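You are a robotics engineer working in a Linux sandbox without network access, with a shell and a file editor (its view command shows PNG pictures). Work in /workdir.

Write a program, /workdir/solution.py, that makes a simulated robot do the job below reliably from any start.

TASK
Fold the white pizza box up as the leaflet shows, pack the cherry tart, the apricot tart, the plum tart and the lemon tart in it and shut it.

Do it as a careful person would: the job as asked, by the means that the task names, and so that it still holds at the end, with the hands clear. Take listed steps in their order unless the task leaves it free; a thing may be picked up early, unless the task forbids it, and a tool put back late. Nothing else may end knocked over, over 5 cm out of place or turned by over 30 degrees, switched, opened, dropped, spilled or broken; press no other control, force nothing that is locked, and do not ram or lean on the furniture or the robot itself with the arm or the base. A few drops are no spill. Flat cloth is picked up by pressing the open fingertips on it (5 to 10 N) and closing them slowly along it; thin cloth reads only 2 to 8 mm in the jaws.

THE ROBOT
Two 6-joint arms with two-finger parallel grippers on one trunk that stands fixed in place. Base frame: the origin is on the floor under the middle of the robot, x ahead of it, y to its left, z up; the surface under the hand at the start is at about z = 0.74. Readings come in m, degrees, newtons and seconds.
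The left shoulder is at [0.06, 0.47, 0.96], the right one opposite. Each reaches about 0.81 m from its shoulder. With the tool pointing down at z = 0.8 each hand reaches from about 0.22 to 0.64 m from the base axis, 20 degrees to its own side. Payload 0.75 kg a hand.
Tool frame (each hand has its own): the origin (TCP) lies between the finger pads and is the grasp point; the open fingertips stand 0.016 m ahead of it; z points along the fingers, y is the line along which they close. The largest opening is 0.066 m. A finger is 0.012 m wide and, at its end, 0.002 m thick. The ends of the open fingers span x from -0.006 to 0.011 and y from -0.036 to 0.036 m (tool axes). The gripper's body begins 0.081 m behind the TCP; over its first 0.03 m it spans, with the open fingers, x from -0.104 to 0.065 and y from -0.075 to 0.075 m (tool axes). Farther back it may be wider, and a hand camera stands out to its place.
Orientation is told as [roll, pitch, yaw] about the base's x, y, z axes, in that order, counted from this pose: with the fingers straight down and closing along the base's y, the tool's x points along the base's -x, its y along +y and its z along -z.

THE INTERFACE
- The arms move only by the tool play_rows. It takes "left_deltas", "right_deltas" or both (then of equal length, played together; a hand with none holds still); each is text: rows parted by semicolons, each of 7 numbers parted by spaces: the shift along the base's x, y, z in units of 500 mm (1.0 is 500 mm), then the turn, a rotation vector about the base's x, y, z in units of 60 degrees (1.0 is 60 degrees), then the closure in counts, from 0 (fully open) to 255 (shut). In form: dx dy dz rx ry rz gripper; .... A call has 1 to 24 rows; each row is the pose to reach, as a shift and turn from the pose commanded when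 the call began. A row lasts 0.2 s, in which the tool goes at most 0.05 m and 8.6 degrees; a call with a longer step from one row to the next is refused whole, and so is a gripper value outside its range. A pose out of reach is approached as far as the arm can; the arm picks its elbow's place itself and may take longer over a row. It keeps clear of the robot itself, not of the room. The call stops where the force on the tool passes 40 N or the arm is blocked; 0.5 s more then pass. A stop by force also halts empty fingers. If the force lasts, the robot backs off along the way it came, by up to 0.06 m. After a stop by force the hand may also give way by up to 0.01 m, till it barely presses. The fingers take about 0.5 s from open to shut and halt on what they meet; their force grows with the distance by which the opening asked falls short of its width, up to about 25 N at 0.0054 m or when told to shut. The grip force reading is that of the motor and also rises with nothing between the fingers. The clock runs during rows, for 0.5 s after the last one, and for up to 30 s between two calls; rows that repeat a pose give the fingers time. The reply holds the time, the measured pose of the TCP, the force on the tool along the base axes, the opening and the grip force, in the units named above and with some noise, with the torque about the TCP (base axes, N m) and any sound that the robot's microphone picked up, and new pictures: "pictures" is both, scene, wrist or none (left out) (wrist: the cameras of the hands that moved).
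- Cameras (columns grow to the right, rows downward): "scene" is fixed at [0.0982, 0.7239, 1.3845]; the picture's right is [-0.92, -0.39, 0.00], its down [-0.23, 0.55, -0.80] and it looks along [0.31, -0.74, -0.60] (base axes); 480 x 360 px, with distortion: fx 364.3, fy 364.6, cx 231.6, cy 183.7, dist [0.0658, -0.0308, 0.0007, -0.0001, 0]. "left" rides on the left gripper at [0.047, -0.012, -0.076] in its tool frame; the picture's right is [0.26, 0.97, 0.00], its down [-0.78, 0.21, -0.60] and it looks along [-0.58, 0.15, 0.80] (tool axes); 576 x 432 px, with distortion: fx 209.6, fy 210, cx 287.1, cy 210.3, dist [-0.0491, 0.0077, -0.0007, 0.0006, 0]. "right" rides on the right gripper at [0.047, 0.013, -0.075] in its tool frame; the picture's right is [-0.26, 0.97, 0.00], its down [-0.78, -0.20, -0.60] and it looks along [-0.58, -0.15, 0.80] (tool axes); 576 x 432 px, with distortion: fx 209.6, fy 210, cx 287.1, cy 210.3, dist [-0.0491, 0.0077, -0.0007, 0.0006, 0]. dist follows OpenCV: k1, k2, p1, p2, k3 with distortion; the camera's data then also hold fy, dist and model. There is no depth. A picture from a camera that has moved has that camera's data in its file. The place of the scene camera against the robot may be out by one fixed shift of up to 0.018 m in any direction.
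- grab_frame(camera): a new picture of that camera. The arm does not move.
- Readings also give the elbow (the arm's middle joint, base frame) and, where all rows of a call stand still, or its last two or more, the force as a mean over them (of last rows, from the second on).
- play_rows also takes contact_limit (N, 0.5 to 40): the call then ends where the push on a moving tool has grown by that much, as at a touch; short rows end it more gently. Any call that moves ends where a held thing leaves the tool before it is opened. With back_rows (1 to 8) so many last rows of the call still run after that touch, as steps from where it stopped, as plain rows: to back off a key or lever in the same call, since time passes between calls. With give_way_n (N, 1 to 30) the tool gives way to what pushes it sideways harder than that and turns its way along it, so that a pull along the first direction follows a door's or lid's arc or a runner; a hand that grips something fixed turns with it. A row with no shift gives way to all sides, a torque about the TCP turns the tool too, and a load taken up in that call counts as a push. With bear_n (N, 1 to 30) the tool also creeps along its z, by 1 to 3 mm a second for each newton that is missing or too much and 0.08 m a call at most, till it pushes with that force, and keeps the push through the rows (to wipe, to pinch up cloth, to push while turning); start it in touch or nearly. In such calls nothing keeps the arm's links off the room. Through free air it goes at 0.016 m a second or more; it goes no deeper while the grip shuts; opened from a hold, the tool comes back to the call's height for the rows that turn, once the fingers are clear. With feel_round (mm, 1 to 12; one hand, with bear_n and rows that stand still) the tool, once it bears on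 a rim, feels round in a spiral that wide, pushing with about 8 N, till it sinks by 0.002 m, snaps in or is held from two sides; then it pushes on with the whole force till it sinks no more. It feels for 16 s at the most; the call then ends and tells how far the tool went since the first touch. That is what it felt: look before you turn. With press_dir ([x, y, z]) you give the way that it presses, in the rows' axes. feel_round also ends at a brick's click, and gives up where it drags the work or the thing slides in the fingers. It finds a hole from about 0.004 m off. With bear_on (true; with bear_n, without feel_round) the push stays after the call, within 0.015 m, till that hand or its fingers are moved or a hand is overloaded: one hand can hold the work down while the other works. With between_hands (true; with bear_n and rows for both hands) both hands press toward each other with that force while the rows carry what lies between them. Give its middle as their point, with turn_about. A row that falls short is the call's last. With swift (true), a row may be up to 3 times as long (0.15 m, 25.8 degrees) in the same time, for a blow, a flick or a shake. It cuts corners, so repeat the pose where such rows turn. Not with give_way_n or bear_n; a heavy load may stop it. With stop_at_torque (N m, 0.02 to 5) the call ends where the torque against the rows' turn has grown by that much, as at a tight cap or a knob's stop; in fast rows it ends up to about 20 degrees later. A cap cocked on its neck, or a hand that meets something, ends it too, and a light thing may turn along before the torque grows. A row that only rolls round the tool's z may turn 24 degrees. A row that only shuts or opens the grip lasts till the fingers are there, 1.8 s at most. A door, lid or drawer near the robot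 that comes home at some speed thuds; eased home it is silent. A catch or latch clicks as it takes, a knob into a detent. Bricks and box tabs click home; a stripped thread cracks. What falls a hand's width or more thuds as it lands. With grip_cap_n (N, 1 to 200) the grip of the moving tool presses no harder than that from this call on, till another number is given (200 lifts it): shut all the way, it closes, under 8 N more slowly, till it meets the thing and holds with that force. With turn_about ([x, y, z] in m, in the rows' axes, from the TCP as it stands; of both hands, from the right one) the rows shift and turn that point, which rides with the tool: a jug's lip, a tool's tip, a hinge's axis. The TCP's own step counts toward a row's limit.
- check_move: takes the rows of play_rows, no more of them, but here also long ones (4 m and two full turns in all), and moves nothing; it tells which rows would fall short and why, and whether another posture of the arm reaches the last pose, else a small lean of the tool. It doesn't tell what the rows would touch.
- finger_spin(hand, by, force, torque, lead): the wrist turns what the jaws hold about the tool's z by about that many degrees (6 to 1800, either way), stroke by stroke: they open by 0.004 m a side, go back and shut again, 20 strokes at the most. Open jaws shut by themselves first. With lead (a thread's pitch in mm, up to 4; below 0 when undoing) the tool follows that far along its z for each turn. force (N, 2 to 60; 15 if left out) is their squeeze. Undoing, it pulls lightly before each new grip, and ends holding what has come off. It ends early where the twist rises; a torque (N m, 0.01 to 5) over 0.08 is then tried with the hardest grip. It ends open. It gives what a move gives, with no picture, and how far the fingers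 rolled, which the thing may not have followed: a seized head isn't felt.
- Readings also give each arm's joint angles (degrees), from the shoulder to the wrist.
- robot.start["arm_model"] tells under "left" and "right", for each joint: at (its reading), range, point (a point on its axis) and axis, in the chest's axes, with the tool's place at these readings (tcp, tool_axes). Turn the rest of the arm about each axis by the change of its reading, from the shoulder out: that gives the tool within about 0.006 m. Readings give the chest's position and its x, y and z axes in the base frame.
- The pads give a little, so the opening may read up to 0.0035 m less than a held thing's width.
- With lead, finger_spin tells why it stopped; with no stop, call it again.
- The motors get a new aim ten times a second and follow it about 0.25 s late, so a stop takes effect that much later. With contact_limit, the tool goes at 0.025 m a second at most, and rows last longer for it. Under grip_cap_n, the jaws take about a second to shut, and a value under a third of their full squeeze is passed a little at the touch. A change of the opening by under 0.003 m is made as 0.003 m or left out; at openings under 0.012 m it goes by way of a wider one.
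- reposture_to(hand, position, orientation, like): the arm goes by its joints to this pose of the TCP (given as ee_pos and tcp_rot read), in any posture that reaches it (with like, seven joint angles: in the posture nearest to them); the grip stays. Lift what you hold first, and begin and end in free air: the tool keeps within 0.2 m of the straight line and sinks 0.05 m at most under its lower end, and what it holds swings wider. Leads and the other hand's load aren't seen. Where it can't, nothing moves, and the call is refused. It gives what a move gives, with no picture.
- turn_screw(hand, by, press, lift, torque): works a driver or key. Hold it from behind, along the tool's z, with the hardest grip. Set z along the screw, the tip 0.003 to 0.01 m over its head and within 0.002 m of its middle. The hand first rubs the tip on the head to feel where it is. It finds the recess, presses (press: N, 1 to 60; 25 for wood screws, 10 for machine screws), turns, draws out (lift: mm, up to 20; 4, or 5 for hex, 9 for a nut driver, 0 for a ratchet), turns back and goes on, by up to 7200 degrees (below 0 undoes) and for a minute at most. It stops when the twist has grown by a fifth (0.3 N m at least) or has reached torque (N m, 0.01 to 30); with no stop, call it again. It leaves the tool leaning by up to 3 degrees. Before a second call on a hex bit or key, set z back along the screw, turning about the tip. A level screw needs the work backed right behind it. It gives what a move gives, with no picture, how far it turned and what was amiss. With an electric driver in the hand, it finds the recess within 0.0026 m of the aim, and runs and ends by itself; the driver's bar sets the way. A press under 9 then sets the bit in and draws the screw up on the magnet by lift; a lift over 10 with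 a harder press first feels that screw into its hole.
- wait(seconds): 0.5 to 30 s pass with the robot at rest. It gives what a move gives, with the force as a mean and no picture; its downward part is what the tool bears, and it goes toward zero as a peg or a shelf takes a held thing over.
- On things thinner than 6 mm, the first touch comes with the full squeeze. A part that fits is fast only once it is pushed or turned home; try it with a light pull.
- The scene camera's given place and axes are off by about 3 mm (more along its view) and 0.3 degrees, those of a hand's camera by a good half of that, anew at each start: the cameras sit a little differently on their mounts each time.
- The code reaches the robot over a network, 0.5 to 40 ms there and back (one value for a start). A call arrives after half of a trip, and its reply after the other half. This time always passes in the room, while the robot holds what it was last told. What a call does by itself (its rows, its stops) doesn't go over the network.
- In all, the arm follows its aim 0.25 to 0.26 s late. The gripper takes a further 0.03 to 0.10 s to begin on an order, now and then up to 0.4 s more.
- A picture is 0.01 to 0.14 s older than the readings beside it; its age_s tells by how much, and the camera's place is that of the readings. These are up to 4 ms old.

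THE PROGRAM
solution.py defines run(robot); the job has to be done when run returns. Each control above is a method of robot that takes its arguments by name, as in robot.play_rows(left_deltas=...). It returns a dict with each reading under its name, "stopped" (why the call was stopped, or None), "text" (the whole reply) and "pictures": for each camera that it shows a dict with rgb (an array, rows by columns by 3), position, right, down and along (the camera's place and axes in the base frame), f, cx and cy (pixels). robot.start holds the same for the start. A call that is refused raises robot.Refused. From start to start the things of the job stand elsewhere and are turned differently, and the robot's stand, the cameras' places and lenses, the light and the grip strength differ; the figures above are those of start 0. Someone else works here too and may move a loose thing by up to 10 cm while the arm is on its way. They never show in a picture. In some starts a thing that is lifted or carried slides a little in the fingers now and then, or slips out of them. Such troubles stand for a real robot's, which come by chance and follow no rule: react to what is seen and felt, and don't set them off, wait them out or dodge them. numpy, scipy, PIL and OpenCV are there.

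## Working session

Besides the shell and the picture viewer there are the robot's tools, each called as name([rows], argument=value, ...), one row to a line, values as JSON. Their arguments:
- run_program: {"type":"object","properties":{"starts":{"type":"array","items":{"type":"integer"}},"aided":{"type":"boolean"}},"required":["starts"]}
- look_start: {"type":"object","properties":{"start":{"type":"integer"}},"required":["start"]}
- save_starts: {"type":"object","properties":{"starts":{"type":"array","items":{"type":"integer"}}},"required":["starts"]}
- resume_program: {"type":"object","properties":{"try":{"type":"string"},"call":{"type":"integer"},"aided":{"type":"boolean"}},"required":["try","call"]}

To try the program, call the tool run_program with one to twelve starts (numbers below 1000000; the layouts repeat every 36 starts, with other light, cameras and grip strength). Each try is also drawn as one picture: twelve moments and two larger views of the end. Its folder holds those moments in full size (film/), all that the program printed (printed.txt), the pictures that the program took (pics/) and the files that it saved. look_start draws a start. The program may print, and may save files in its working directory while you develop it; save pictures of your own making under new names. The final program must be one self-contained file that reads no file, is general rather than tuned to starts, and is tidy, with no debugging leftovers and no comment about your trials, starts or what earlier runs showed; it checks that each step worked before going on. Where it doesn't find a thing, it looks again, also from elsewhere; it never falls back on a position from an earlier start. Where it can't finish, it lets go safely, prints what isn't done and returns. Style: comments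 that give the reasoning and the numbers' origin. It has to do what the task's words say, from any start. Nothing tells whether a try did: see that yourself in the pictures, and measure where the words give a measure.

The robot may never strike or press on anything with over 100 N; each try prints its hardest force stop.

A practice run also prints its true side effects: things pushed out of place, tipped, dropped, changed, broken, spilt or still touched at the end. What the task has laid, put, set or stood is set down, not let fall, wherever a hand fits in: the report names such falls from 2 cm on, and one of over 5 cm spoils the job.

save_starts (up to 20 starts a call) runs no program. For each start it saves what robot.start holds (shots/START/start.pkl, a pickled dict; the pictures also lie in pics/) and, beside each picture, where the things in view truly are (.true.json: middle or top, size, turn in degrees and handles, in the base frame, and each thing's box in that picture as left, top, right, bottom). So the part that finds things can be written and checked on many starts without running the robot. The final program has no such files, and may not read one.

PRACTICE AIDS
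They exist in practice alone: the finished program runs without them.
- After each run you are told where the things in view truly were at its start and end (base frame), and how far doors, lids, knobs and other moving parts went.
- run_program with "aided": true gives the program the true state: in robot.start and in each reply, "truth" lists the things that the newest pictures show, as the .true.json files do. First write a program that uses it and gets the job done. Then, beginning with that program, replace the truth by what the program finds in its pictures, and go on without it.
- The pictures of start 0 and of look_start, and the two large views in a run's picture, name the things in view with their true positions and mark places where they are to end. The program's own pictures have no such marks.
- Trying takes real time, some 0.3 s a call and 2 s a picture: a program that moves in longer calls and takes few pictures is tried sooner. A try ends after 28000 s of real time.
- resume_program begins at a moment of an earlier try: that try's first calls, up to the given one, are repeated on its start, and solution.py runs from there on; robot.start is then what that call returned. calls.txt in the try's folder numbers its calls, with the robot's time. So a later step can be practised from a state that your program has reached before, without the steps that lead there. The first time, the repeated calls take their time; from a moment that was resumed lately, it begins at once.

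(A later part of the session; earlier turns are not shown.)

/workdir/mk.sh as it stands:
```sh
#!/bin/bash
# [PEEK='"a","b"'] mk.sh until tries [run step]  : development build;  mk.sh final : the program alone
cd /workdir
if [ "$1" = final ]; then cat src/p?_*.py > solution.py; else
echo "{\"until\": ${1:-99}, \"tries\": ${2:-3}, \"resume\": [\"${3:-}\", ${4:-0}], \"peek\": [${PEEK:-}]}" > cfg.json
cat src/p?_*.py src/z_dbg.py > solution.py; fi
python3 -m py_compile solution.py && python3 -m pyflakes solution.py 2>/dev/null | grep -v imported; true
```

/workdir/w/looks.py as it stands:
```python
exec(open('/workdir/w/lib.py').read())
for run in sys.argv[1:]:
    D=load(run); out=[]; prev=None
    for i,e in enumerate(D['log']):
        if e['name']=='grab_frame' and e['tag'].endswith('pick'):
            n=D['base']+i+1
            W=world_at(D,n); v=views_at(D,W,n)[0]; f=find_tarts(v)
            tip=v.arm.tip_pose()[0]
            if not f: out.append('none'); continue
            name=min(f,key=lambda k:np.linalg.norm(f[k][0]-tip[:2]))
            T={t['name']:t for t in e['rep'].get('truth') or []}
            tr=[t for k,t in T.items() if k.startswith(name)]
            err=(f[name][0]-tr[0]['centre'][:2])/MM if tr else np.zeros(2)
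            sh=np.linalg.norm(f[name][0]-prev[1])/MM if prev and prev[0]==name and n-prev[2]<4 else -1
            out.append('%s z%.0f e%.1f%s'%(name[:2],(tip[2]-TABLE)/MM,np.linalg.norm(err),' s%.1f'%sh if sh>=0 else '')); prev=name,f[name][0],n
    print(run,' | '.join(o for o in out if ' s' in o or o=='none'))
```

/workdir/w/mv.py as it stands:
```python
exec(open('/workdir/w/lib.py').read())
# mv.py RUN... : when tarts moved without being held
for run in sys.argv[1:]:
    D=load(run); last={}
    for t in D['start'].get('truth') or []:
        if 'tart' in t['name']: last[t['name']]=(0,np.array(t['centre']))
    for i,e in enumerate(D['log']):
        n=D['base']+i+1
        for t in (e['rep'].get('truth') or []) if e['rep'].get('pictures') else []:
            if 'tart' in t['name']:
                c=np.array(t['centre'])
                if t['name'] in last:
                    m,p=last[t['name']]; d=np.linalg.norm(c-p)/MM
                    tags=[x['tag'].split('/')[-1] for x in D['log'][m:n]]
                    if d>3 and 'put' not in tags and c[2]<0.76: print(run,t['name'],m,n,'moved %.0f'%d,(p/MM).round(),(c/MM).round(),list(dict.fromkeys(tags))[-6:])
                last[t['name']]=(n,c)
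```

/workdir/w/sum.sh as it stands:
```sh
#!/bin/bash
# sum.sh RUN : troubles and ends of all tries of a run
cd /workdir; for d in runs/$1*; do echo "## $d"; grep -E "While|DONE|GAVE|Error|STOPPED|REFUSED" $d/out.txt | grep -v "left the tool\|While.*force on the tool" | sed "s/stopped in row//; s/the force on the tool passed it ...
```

run_program(starts=[16,20,30,34], aided=true)

```text
start 16: the program ran to its end; ended at 133 s after 87 calls; force stops 0; side effects: none; picture: runs/119_start16/film.png
truly, at the start (base frame, m): white pizza box middle [0.331, -0.021, 0.741], turned 5.0 degrees; cherry tart middle [0.284, 0.434, 0.751], turned 54.0 degrees; white pizza box inside top [0.331, -0.019, 0.743], turned 5.0 degrees; apricot tart middle [0.412, -0.323, 0.751], turned 23.0 degrees; plum tart middle [0.503, 0.345, 0.751], turned 16.0 degrees; lemon tart middle [0.311, -0.349, 0.751], turned 172.0 degrees; white pizza box right lid wing middle [0.416, 0.227, 0.741], turned to 0.0 degrees (shut 90.0, open 0.0); white pizza box lid middle [0.311, 0.214, 0.741], turned to 0.0 degrees (shut 90.0, open 0.0); white pizza box right back ear middle [0.436, 0.109, 0.741], turned to 0.0 degrees (shut 90.0, open 0.0); white pizza box back wall middle [0.321, 0.099, 0.741], turned to -0.0 degrees (shut 90.0, open 0.0); white pizza box lid flap middle [0.301, 0.325, 0.741], turned to 0.0 degrees (shut 90.0, open 0.0); white pizza box left lid wing middle [0.205, 0.208, 0.741], turned to 0.0 degrees (shut 90.0, open 0.0); white pizza box front wall middle [0.342, -0.141, 0.741], turned to -0.0 degrees (shut 90.0, open 0.0); white pizza box wall top middle [0.344, -0.169, 0.741], turned to -0.0 degrees (shut 90.0, open 0.0); white pizza box left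 back ear middle [0.206, 0.089, 0.741], turned to 0.0 degrees (shut 90.0, open 0.0); white pizza box right side middle [0.447, -0.011, 0.741], turned to 0.0 degrees (shut 90.0, open 0.0)
truly, at the end (base frame, m): white pizza box middle [0.408, -0.107, 0.742], turned -5.0 degrees; cherry tart middle [0.347, 0.433, 0.751], turned 55.0 degrees; white pizza box inside top [0.408, -0.105, 0.743], turned -5.0 degrees; apricot tart middle [0.505, -0.382, 0.751], turned 12.0 degrees; plum tart middle [0.506, 0.394, 0.751], turned 22.0 degrees; lemon tart middle [0.346, -0.471, 0.751], turned 146.0 degrees; white pizza box front wall middle [0.398, -0.227, 0.742], turned to -0.0 degrees (shut 90.0, open 0.0); white pizza box wall top middle [0.395, -0.255, 0.742], turned to 0.3 degrees (shut 90.0, open 0.0); white pizza box lid middle [0.428, 0.128, 0.741], turned to 0.0 degrees (shut 90.0, open 0.0); white pizza box inner wall middle [0.393, -0.282, 0.742], turned to -0.0 degrees (shut 90.0, open 0.0); white pizza box back wall middle [0.418, 0.013, 0.742], turned to -0.0 degrees (shut 90.0, open 0.0); white pizza box right lid wing middle [0.534, 0.122, 0.742], turned to 0.2 degrees (shut 90.0, open 0.0); white pizza box left front ear middle [0.283, -0.219, 0.742], turned to 0.0 degrees (shut 90.0, open 0.0); white pizza box right front ear middle [0.513, -0.239, 0.742], turned to 0.0 degrees (shut 90.0, open 0.0); white pizza box right back ear middle [0.533, 0.003, 0.742], turned to 0.0 degrees (shut 90.0, open 0.0); white pizza box left lid wing middle [0.323, 0.141, 0.742], turned to 0.5 degrees (shut 90.0, open 0.0)
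truly, parts that move: white pizza box right lid wing turns from 90 (shut) to 0 (open) degrees: 0 at the start, 0 to 0.2 on the way, 0.2 at the end; white pizza box lid turns from 90 (shut) to 0 (open) degrees: 0 at the start, 0 to 0.1 on the way, 0 at the end; white pizza box right back ear turns from 90 (shut) to 0 (open) degrees: 0 at the start, 0 to 0 on the way, 0 at the end; white pizza box back wall turns from 90 (shut) to 0 (open) degrees: -0 at the start, -0.1 to -0 on the way, -0 at the end; white pizza box lid flap turns from 90 (shut) to 0 (open) degrees: 0 at the start, 0 to 0.3 on the way, 0.3 at the end; white pizza box left lid wing turns from 90 (shut) to 0 (open) degrees: 0 at the start, 0 to 0.5 on the way, 0.5 at the end; white pizza box front wall turns from 90 (shut) to 0 (open) degrees: -0 at the start, -0 to -0 on the way, -0 at the end; white pizza box wall top turns from 90 (shut) to 0 (open) degrees: -0 at the start, -0 to 0.3 on the way, 0.3 at the end

start 20: the program ran to its end; ended at 147 s after 97 calls; force stops 0; side effects: none; picture: runs/119_start20/film.png
truly, at the start (base frame, m): white pizza box middle [0.375, 0.028, 0.741], turned 32.0 degrees; cherry tart middle [0.385, 0.393, 0.751], turned -178.0 degrees; white pizza box inside top [0.374, 0.029, 0.743], turned 32.0 degrees; apricot tart middle [0.443, -0.255, 0.751], turned -21.0 degrees; plum tart middle [0.433, 0.31, 0.751], turned -84.0 degrees; lemon tart middle [0.274, -0.356, 0.751], turned -7.0 degrees; white pizza box right back ear middle [0.409, 0.191, 0.741], turned to 0.0 degrees (shut 90.0, open 0.0); white pizza box left front ear middle [0.341, -0.137, 0.741], turned to -0.0 degrees (shut 90.0, open 0.0); white pizza box right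 lid wing middle [0.338, 0.287, 0.741], turned to 0.0 degrees (shut 90.0, open 0.0); white pizza box back wall middle [0.311, 0.13, 0.741], turned to -0.0 degrees (shut 90.0, open 0.0); white pizza box lid middle [0.25, 0.228, 0.741], turned to -0.0 degrees (shut 90.0, open 0.0); white pizza box left side middle [0.276, -0.033, 0.741], turned to 0.0 degrees (shut 90.0, open 0.0); white pizza box front wall middle [0.438, -0.075, 0.741], turned to -0.0 degrees (shut 90.0, open 0.0); white pizza box wall top middle [0.453, -0.098, 0.741], turned to -0.0 degrees (shut 90.0, open 0.0); white pizza box inner wall middle [0.467, -0.121, 0.741], turned to 0.0 degrees (shut 90.0, open 0.0); white pizza box right side middle [0.473, 0.089, 0.741], turned to 0.0 degrees (shut 90.0, open 0.0)
truly, at the end (base frame, m): white pizza box middle [0.419, -0.109, 0.742], turned -4.0 degrees; cherry tart middle [0.403, 0.43, 0.751], turned -172.0 degrees; white pizza box inside top [0.419, -0.107, 0.743], turned -4.0 degrees; apricot tart middle [0.518, -0.379, 0.751], turned -41.0 degrees; plum tart middle [0.493, 0.402, 0.751], turned -68.0 degrees; lemon tart middle [0.375, -0.468, 0.751], turned -8.0 degrees; white pizza box front wall middle [0.41, -0.23, 0.741], turned to 0.0 degrees (shut 90.0, open 0.0); white pizza box wall top middle [0.407, -0.257, 0.742], turned to 0.3 degrees (shut 90.0, open 0.0); white pizza box inner wall middle [0.405, -0.284, 0.742], turned to -0.0 degrees (shut 90.0, open 0.0); white pizza box right lid wing middle [0.543, 0.121, 0.742], turned to 0.3 degrees (shut 90.0, open 0.0); white pizza box right back ear middle [0.543, 0.002, 0.742], turned to 0.0 degrees (shut 90.0, open 0.0); white pizza box lid middle [0.437, 0.126, 0.741], turned to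 0.0 degrees (shut 90.0, open 0.0); white pizza box back wall middle [0.428, 0.011, 0.742], turned to -0.0 degrees (shut 90.0, open 0.0); white pizza box left front ear middle [0.294, -0.222, 0.742], turned to 0.0 degrees (shut 90.0, open 0.0); white pizza box right front ear middle [0.525, -0.24, 0.742], turned to 0.0 degrees (shut 90.0, open 0.0); white pizza box left side middle [0.304, -0.1, 0.742], turned to 0.0 degrees (shut 90.0, open 0.0)
truly, parts that move: white pizza box right back ear turns from 90 (shut) to 0 (open) degrees: 0 at the start, 0 to 0 on the way, 0 at the end; white pizza box left front ear turns from 90 (shut) to 0 (open) degrees: -0 at the start, -0 to -0 on the way, 0 at the end; white pizza box right lid wing turns from 90 (shut) to 0 (open) degrees: 0 at the start, 0 to 0.3 on the way, 0.3 at the end; white pizza box back wall turns from 90 (shut) to 0 (open) degrees: -0 at the start, -0.1 to -0 on the way, -0 at the end; white pizza box lid turns from 90 (shut) to 0 (open) degrees: -0 at the start, -0 to 0.1 on the way, 0 at the end; white pizza box left side turns from 90 (shut) to 0 (open) degrees: 0 at the start, 0 to 0 on the way, 0 at the end; white pizza box front wall turns from 90 (shut) to 0 (open) degrees: -0 at the start, -0 to -0 on the way, 0 at the end; white pizza box wall top turns from 90 (shut) to 0 (open) degrees: -0 at the start, -0 to 0.3 on the way, 0.3 at the end

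start 30: the program ran to its end; ended at 130 s after 85 calls; force stops 0; side effects: none; picture: runs/119_start30/film.png
truly, at the start (base frame, m): white pizza box middle [0.328, 0.085, 0.741], turned -9.0 degrees; cherry tart middle [0.336, 0.513, 0.751], turned 115.0 degrees; white pizza box inside top [0.328, 0.087, 0.743], turned -9.0 degrees; apricot tart middle [0.286, -0.371, 0.751], turned 92.0 degrees; plum tart middle [0.502, 0.521, 0.751], turned -134.0 degrees; lemon tart middle [0.355, -0.232, 0.751], turned -160.0 degrees; white pizza box right lid wing middle [0.469, 0.305, 0.741], turned to 0.0 degrees (shut 90.0, open 0.0); white pizza box lid middle [0.364, 0.318, 0.741], turned to 0.0 degrees (shut 90.0, open 0.0); white pizza box lid flap middle [0.381, 0.428, 0.741], turned to 0.0 degrees (shut 90.0, open 0.0); white pizza box wall top middle [0.305, -0.062, 0.741], turned to -0.0 degrees (shut 90.0, open 0.0); white pizza box inner wall middle [0.301, -0.088, 0.741], turned to 0.0 degrees (shut 90.0, open 0.0); white pizza box front wall middle [0.309, -0.034, 0.741], turned to -0.0 degrees (shut 90.0, open 0.0); white pizza box right back ear middle [0.46, 0.186, 0.741], turned to 0.0 degrees (shut 90.0, open 0.0); white pizza box back wall middle [0.346, 0.204, 0.741], turned to -0.0 degrees (shut 90.0, open 0.0); white pizza box left front ear middle [0.195, -0.018, 0.741], turned to -0.0 degrees (shut 90.0, open 0.0); white pizza box left lid wing middle [0.26, 0.338, 0.741], turned to 0.0 degrees (shut 90.0, open 0.0)
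truly, at the end (base frame, m): white pizza box middle [0.418, -0.11, 0.742], turned -7.0 degrees; cherry tart middle [0.351, 0.513, 0.751], turned 110.0 degrees; white pizza box inside top [0.418, -0.108, 0.743], turned -7.0 degrees; apricot tart middle [0.354, -0.472, 0.751], turned 68.0 degrees; plum tart middle [0.502, 0.521, 0.751], turned -134.0 degrees; lemon tart middle [0.514, -0.381, 0.751], turned 173.0 degrees; white pizza box front wall middle [0.404, -0.23, 0.742], turned to -0.0 degrees (shut 90.0, open 0.0); white pizza box lid middle [0.445, 0.125, 0.741], turned to 0.0 degrees (shut 90.0, open 0.0); white pizza box wall top middle [0.401, -0.257, 0.742], turned to 0.5 degrees (shut 90.0, open 0.0); white pizza box inner wall middle [0.398, -0.283, 0.742], turned to -0.0 degrees (shut 90.0, open 0.0); white pizza box back wall middle [0.432, 0.01, 0.742], turned to -0.0 degrees (shut 90.0, open 0.0); white pizza box left lid wing middle [0.34, 0.141, 0.742], turned to 0.3 degrees (shut 90.0, open 0.0); white pizza box right lid wing middle [0.55, 0.116, 0.742], turned to 0.6 degrees (shut 90.0, open 0.0); white pizza box right front ear middle [0.518, -0.244, 0.742], turned to 0.0 degrees (shut 90.0, open 0.0); white pizza box left front ear middle [0.289, -0.218, 0.742], turned to 0.0 degrees (shut 90.0, open 0.0); white pizza box lid flap middle [0.458, 0.235, 0.742], turned to 0.1 degrees (shut 90.0, open 0.0)
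truly, parts that move: white pizza box right lid wing turns from 90 (shut) to 0 (open) degrees: 0 at the start, 0 to 0.6 on the way, 0.6 at the end; white pizza box lid turns from 90 (shut) to 0 (open) degrees: 0 at the start, 0 to 0.1 on the way, 0 at the end; white pizza box lid flap turns from 90 (shut) to 0 (open) degrees: 0 at the start, 0 to 0.1 on the way, 0.1 at the end; white pizza box wall top turns from 90 (shut) to 0 (open) degrees: -0 at the start, -0 to 0.5 on the way, 0.5 at the end; white pizza box inner wall turns from 90 (shut) to 0 (open) degrees: 0 at the start, 0 to 0 on the way, -0 at the end; white pizza box front wall turns from 90 (shut) to 0 (open) degrees: -0 at the start, -0 to -0 on the way, -0 at the end; white pizza box right back ear turns from 90 (shut) to 0 (open) degrees: 0 at the start, 0 to 0 on the way, 0 at the end; white pizza box back wall turns from 90 (shut) to 0 (open) degrees: -0 at the start, -0.1 to -0 on the way, -0 at the end

start 34: the program ran to its end; ended at 114 s after 77 calls; force stops 0; side effects: none; picture: runs/119_start34/film.png
truly, at the start (base frame, m): white pizza box middle [0.396, -0.008, 0.741], turned 27.0 degrees; cherry tart middle [0.436, 0.47, 0.751], turned -63.0 degrees; white pizza box inside top [0.395, -0.007, 0.743], turned 27.0 degrees; apricot tart middle [0.326, -0.285, 0.751], turned -58.0 degrees; plum tart middle [0.508, 0.316, 0.751], turned -179.0 degrees; lemon tart middle [0.471, -0.334, 0.751], turned 26.0 degrees; white pizza box right lid wing middle [0.38, 0.253, 0.741], turned to 0.0 degrees (shut 90.0, open 0.0); white pizza box lid middle [0.288, 0.202, 0.741], turned to 0.0 degrees (shut 90.0, open 0.0); white pizza box right back ear middle [0.443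, 0.151, 0.741], turned to 0.0 degrees (shut 90.0, open 0.0); white pizza box back wall middle [0.341, 0.099, 0.741], turned to -0.0 degrees (shut 90.0, open 0.0); white pizza box lid flap middle [0.237, 0.3, 0.741], turned to 0.0 degrees (shut 90.0, open 0.0); white pizza box left front ear middle [0.349, -0.17, 0.741], turned to -0.0 degrees (shut 90.0, open 0.0); white pizza box left side middle [0.293, -0.061, 0.741], turned to 0.0 degrees (shut 90.0, open 0.0); white pizza box left lid wing middle [0.192, 0.156, 0.741], turned to 0.0 degrees (shut 90.0, open 0.0); white pizza box front wall middle [0.451, -0.116, 0.741], turned to -0.0 degrees (shut 90.0, open 0.0); white pizza box wall top middle [0.464, -0.14, 0.741], turned to -0.0 degrees (shut 90.0, open 0.0)
truly, at the end (base frame, m): white pizza box middle [0.416, -0.107, 0.742], turned -3.0 degrees; cherry tart middle [0.436, 0.47, 0.751], turned -63.0 degrees; white pizza box inside top [0.416, -0.106, 0.743], turned -3.0 degrees; apricot tart middle [0.361, -0.468, 0.751], turned -93.0 degrees; lemon tart middle [0.513, -0.378, 0.751], turned 21.0 degrees; white pizza box front wall middle [0.408, -0.228, 0.741], turned to -0.0 degrees (shut 90.0, open 0.0); white pizza box wall top middle [0.407, -0.255, 0.742], turned to 0.4 degrees (shut 90.0, open 0.0); white pizza box inner wall middle [0.405, -0.282, 0.742], turned to 0.0 degrees (shut 90.0, open 0.0); white pizza box lid middle [0.429, 0.129, 0.741], turned to 0.0 degrees (shut 90.0, open 0.0); white pizza box back wall middle [0.423, 0.013, 0.742], turned to -0.0 degrees (shut 90.0, open 0.0); white pizza box right lid wing middle [0.535, 0.126, 0.742], turned to 0.2 degrees (shut 90.0, open 0.0); white pizza box right back ear middle [0.538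, 0.006, 0.742], turned to 0.1 degrees (shut 90.0, open 0.0); white pizza box left front ear middle [0.293, -0.223, 0.742], turned to 0.1 degrees (shut 90.0, open 0.0); white pizza box right front ear middle [0.524, -0.236, 0.742], turned to 0.1 degrees (shut 90.0, open 0.0); white pizza box left lid wing middle [0.324, 0.138, 0.742], turned to 0.3 degrees (shut 90.0, open 0.0); white pizza box left side middle [0.3, -0.1, 0.742], turned to 0.1 degrees (shut 90.0, open 0.0)
truly, parts that move: white pizza box right lid wing turns from 90 (shut) to 0 (open) degrees: 0 at the start, 0 to 0.2 on the way, 0.2 at the end; white pizza box lid turns from 90 (shut) to 0 (open) degrees: 0 at the start, 0 to 0.2 on the way, 0 at the end; white pizza box right back ear turns from 90 (shut) to 0 (open) degrees: 0 at the start, 0 to 0.1 on the way, 0.1 at the end; white pizza box back wall turns from 90 (shut) to 0 (open) degrees: -0 at the start, -0.2 to -0 on the way, -0 at the end; white pizza box lid flap turns from 90 (shut) to 0 (open) degrees: 0 at the start, 0 to 0 on the way, 0 at the end; white pizza box left front ear turns from 90 (shut) to 0 (open) degrees: -0 at the start, -0 to 0.1 on the way, 0.1 at the end; white pizza box left side turns from 90 (shut) to 0 (open) degrees: 0 at the start, 0 to 0.1 on the way, 0.1 at the end; white pizza box left lid wing turns from 90 (shut) to 0 (open) degrees: 0 at the start, 0 to 0.3 on the way, 0.3 at the end
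```

```bash
cd /workdir; python3 w/looks.py 119_start16 119_start20 119_start30 119_start34; w/sum.sh 119; python3 w/mv.py 119_start16 119_start20 119_start30 119_start34
```

```text
119_start16 ch z64 e3.4 s0.3 | ch z43 e3.3 s0.5 | ap z61 e3.0 s0.8 | ap z42 e3.3 s0.3 | pl z61 e2.9 s0.4 | pl z43 e2.6 s0.6 | le z64 e3.2 s0.4 | le z43 e3.4 s0.1
119_start20 ch z64 e4.3 s0.1 | ch z42 e4.3 s0.2 | ap z61 e7.4 s0.9 | ap z43 e7.6 s0.3 | pl z61 e4.5 s0.2 | pl z43 e4.4 s0.3 | le z64 e6.5 s0.9 | le z43 e6.8 s0.4
119_start30 ch z64 e4.4 s1.0 | ch z43 e4.5 s0.1 | ap z64 e5.5 s0.9 | ap z44 e5.4 s0.5 | le z63 e6.1 s0.7 | le z41 e5.7 s0.4
119_start34 ap z64 e1.5 s0.6 | ap z44 e1.6 s0.3 | pl z63 e4.4 s0.4 | pl z42 e4.5 s0.2 | le z61 e3.3 s1.3 | le z43 e3.5 s1.0
## runs/119_start16
## runs/119_start20
## runs/119_start30
## runs/119_start34
```

```bash
cd /workdir && ./mk.sh final && wc -l solution.py && python3 -m pyflakes solution.py; grep -n "open(\|cfg\|truth" solution.py; cp -r src src_f120
```

```text
2122 solution.py
python3.13: No module named pyflakes
```

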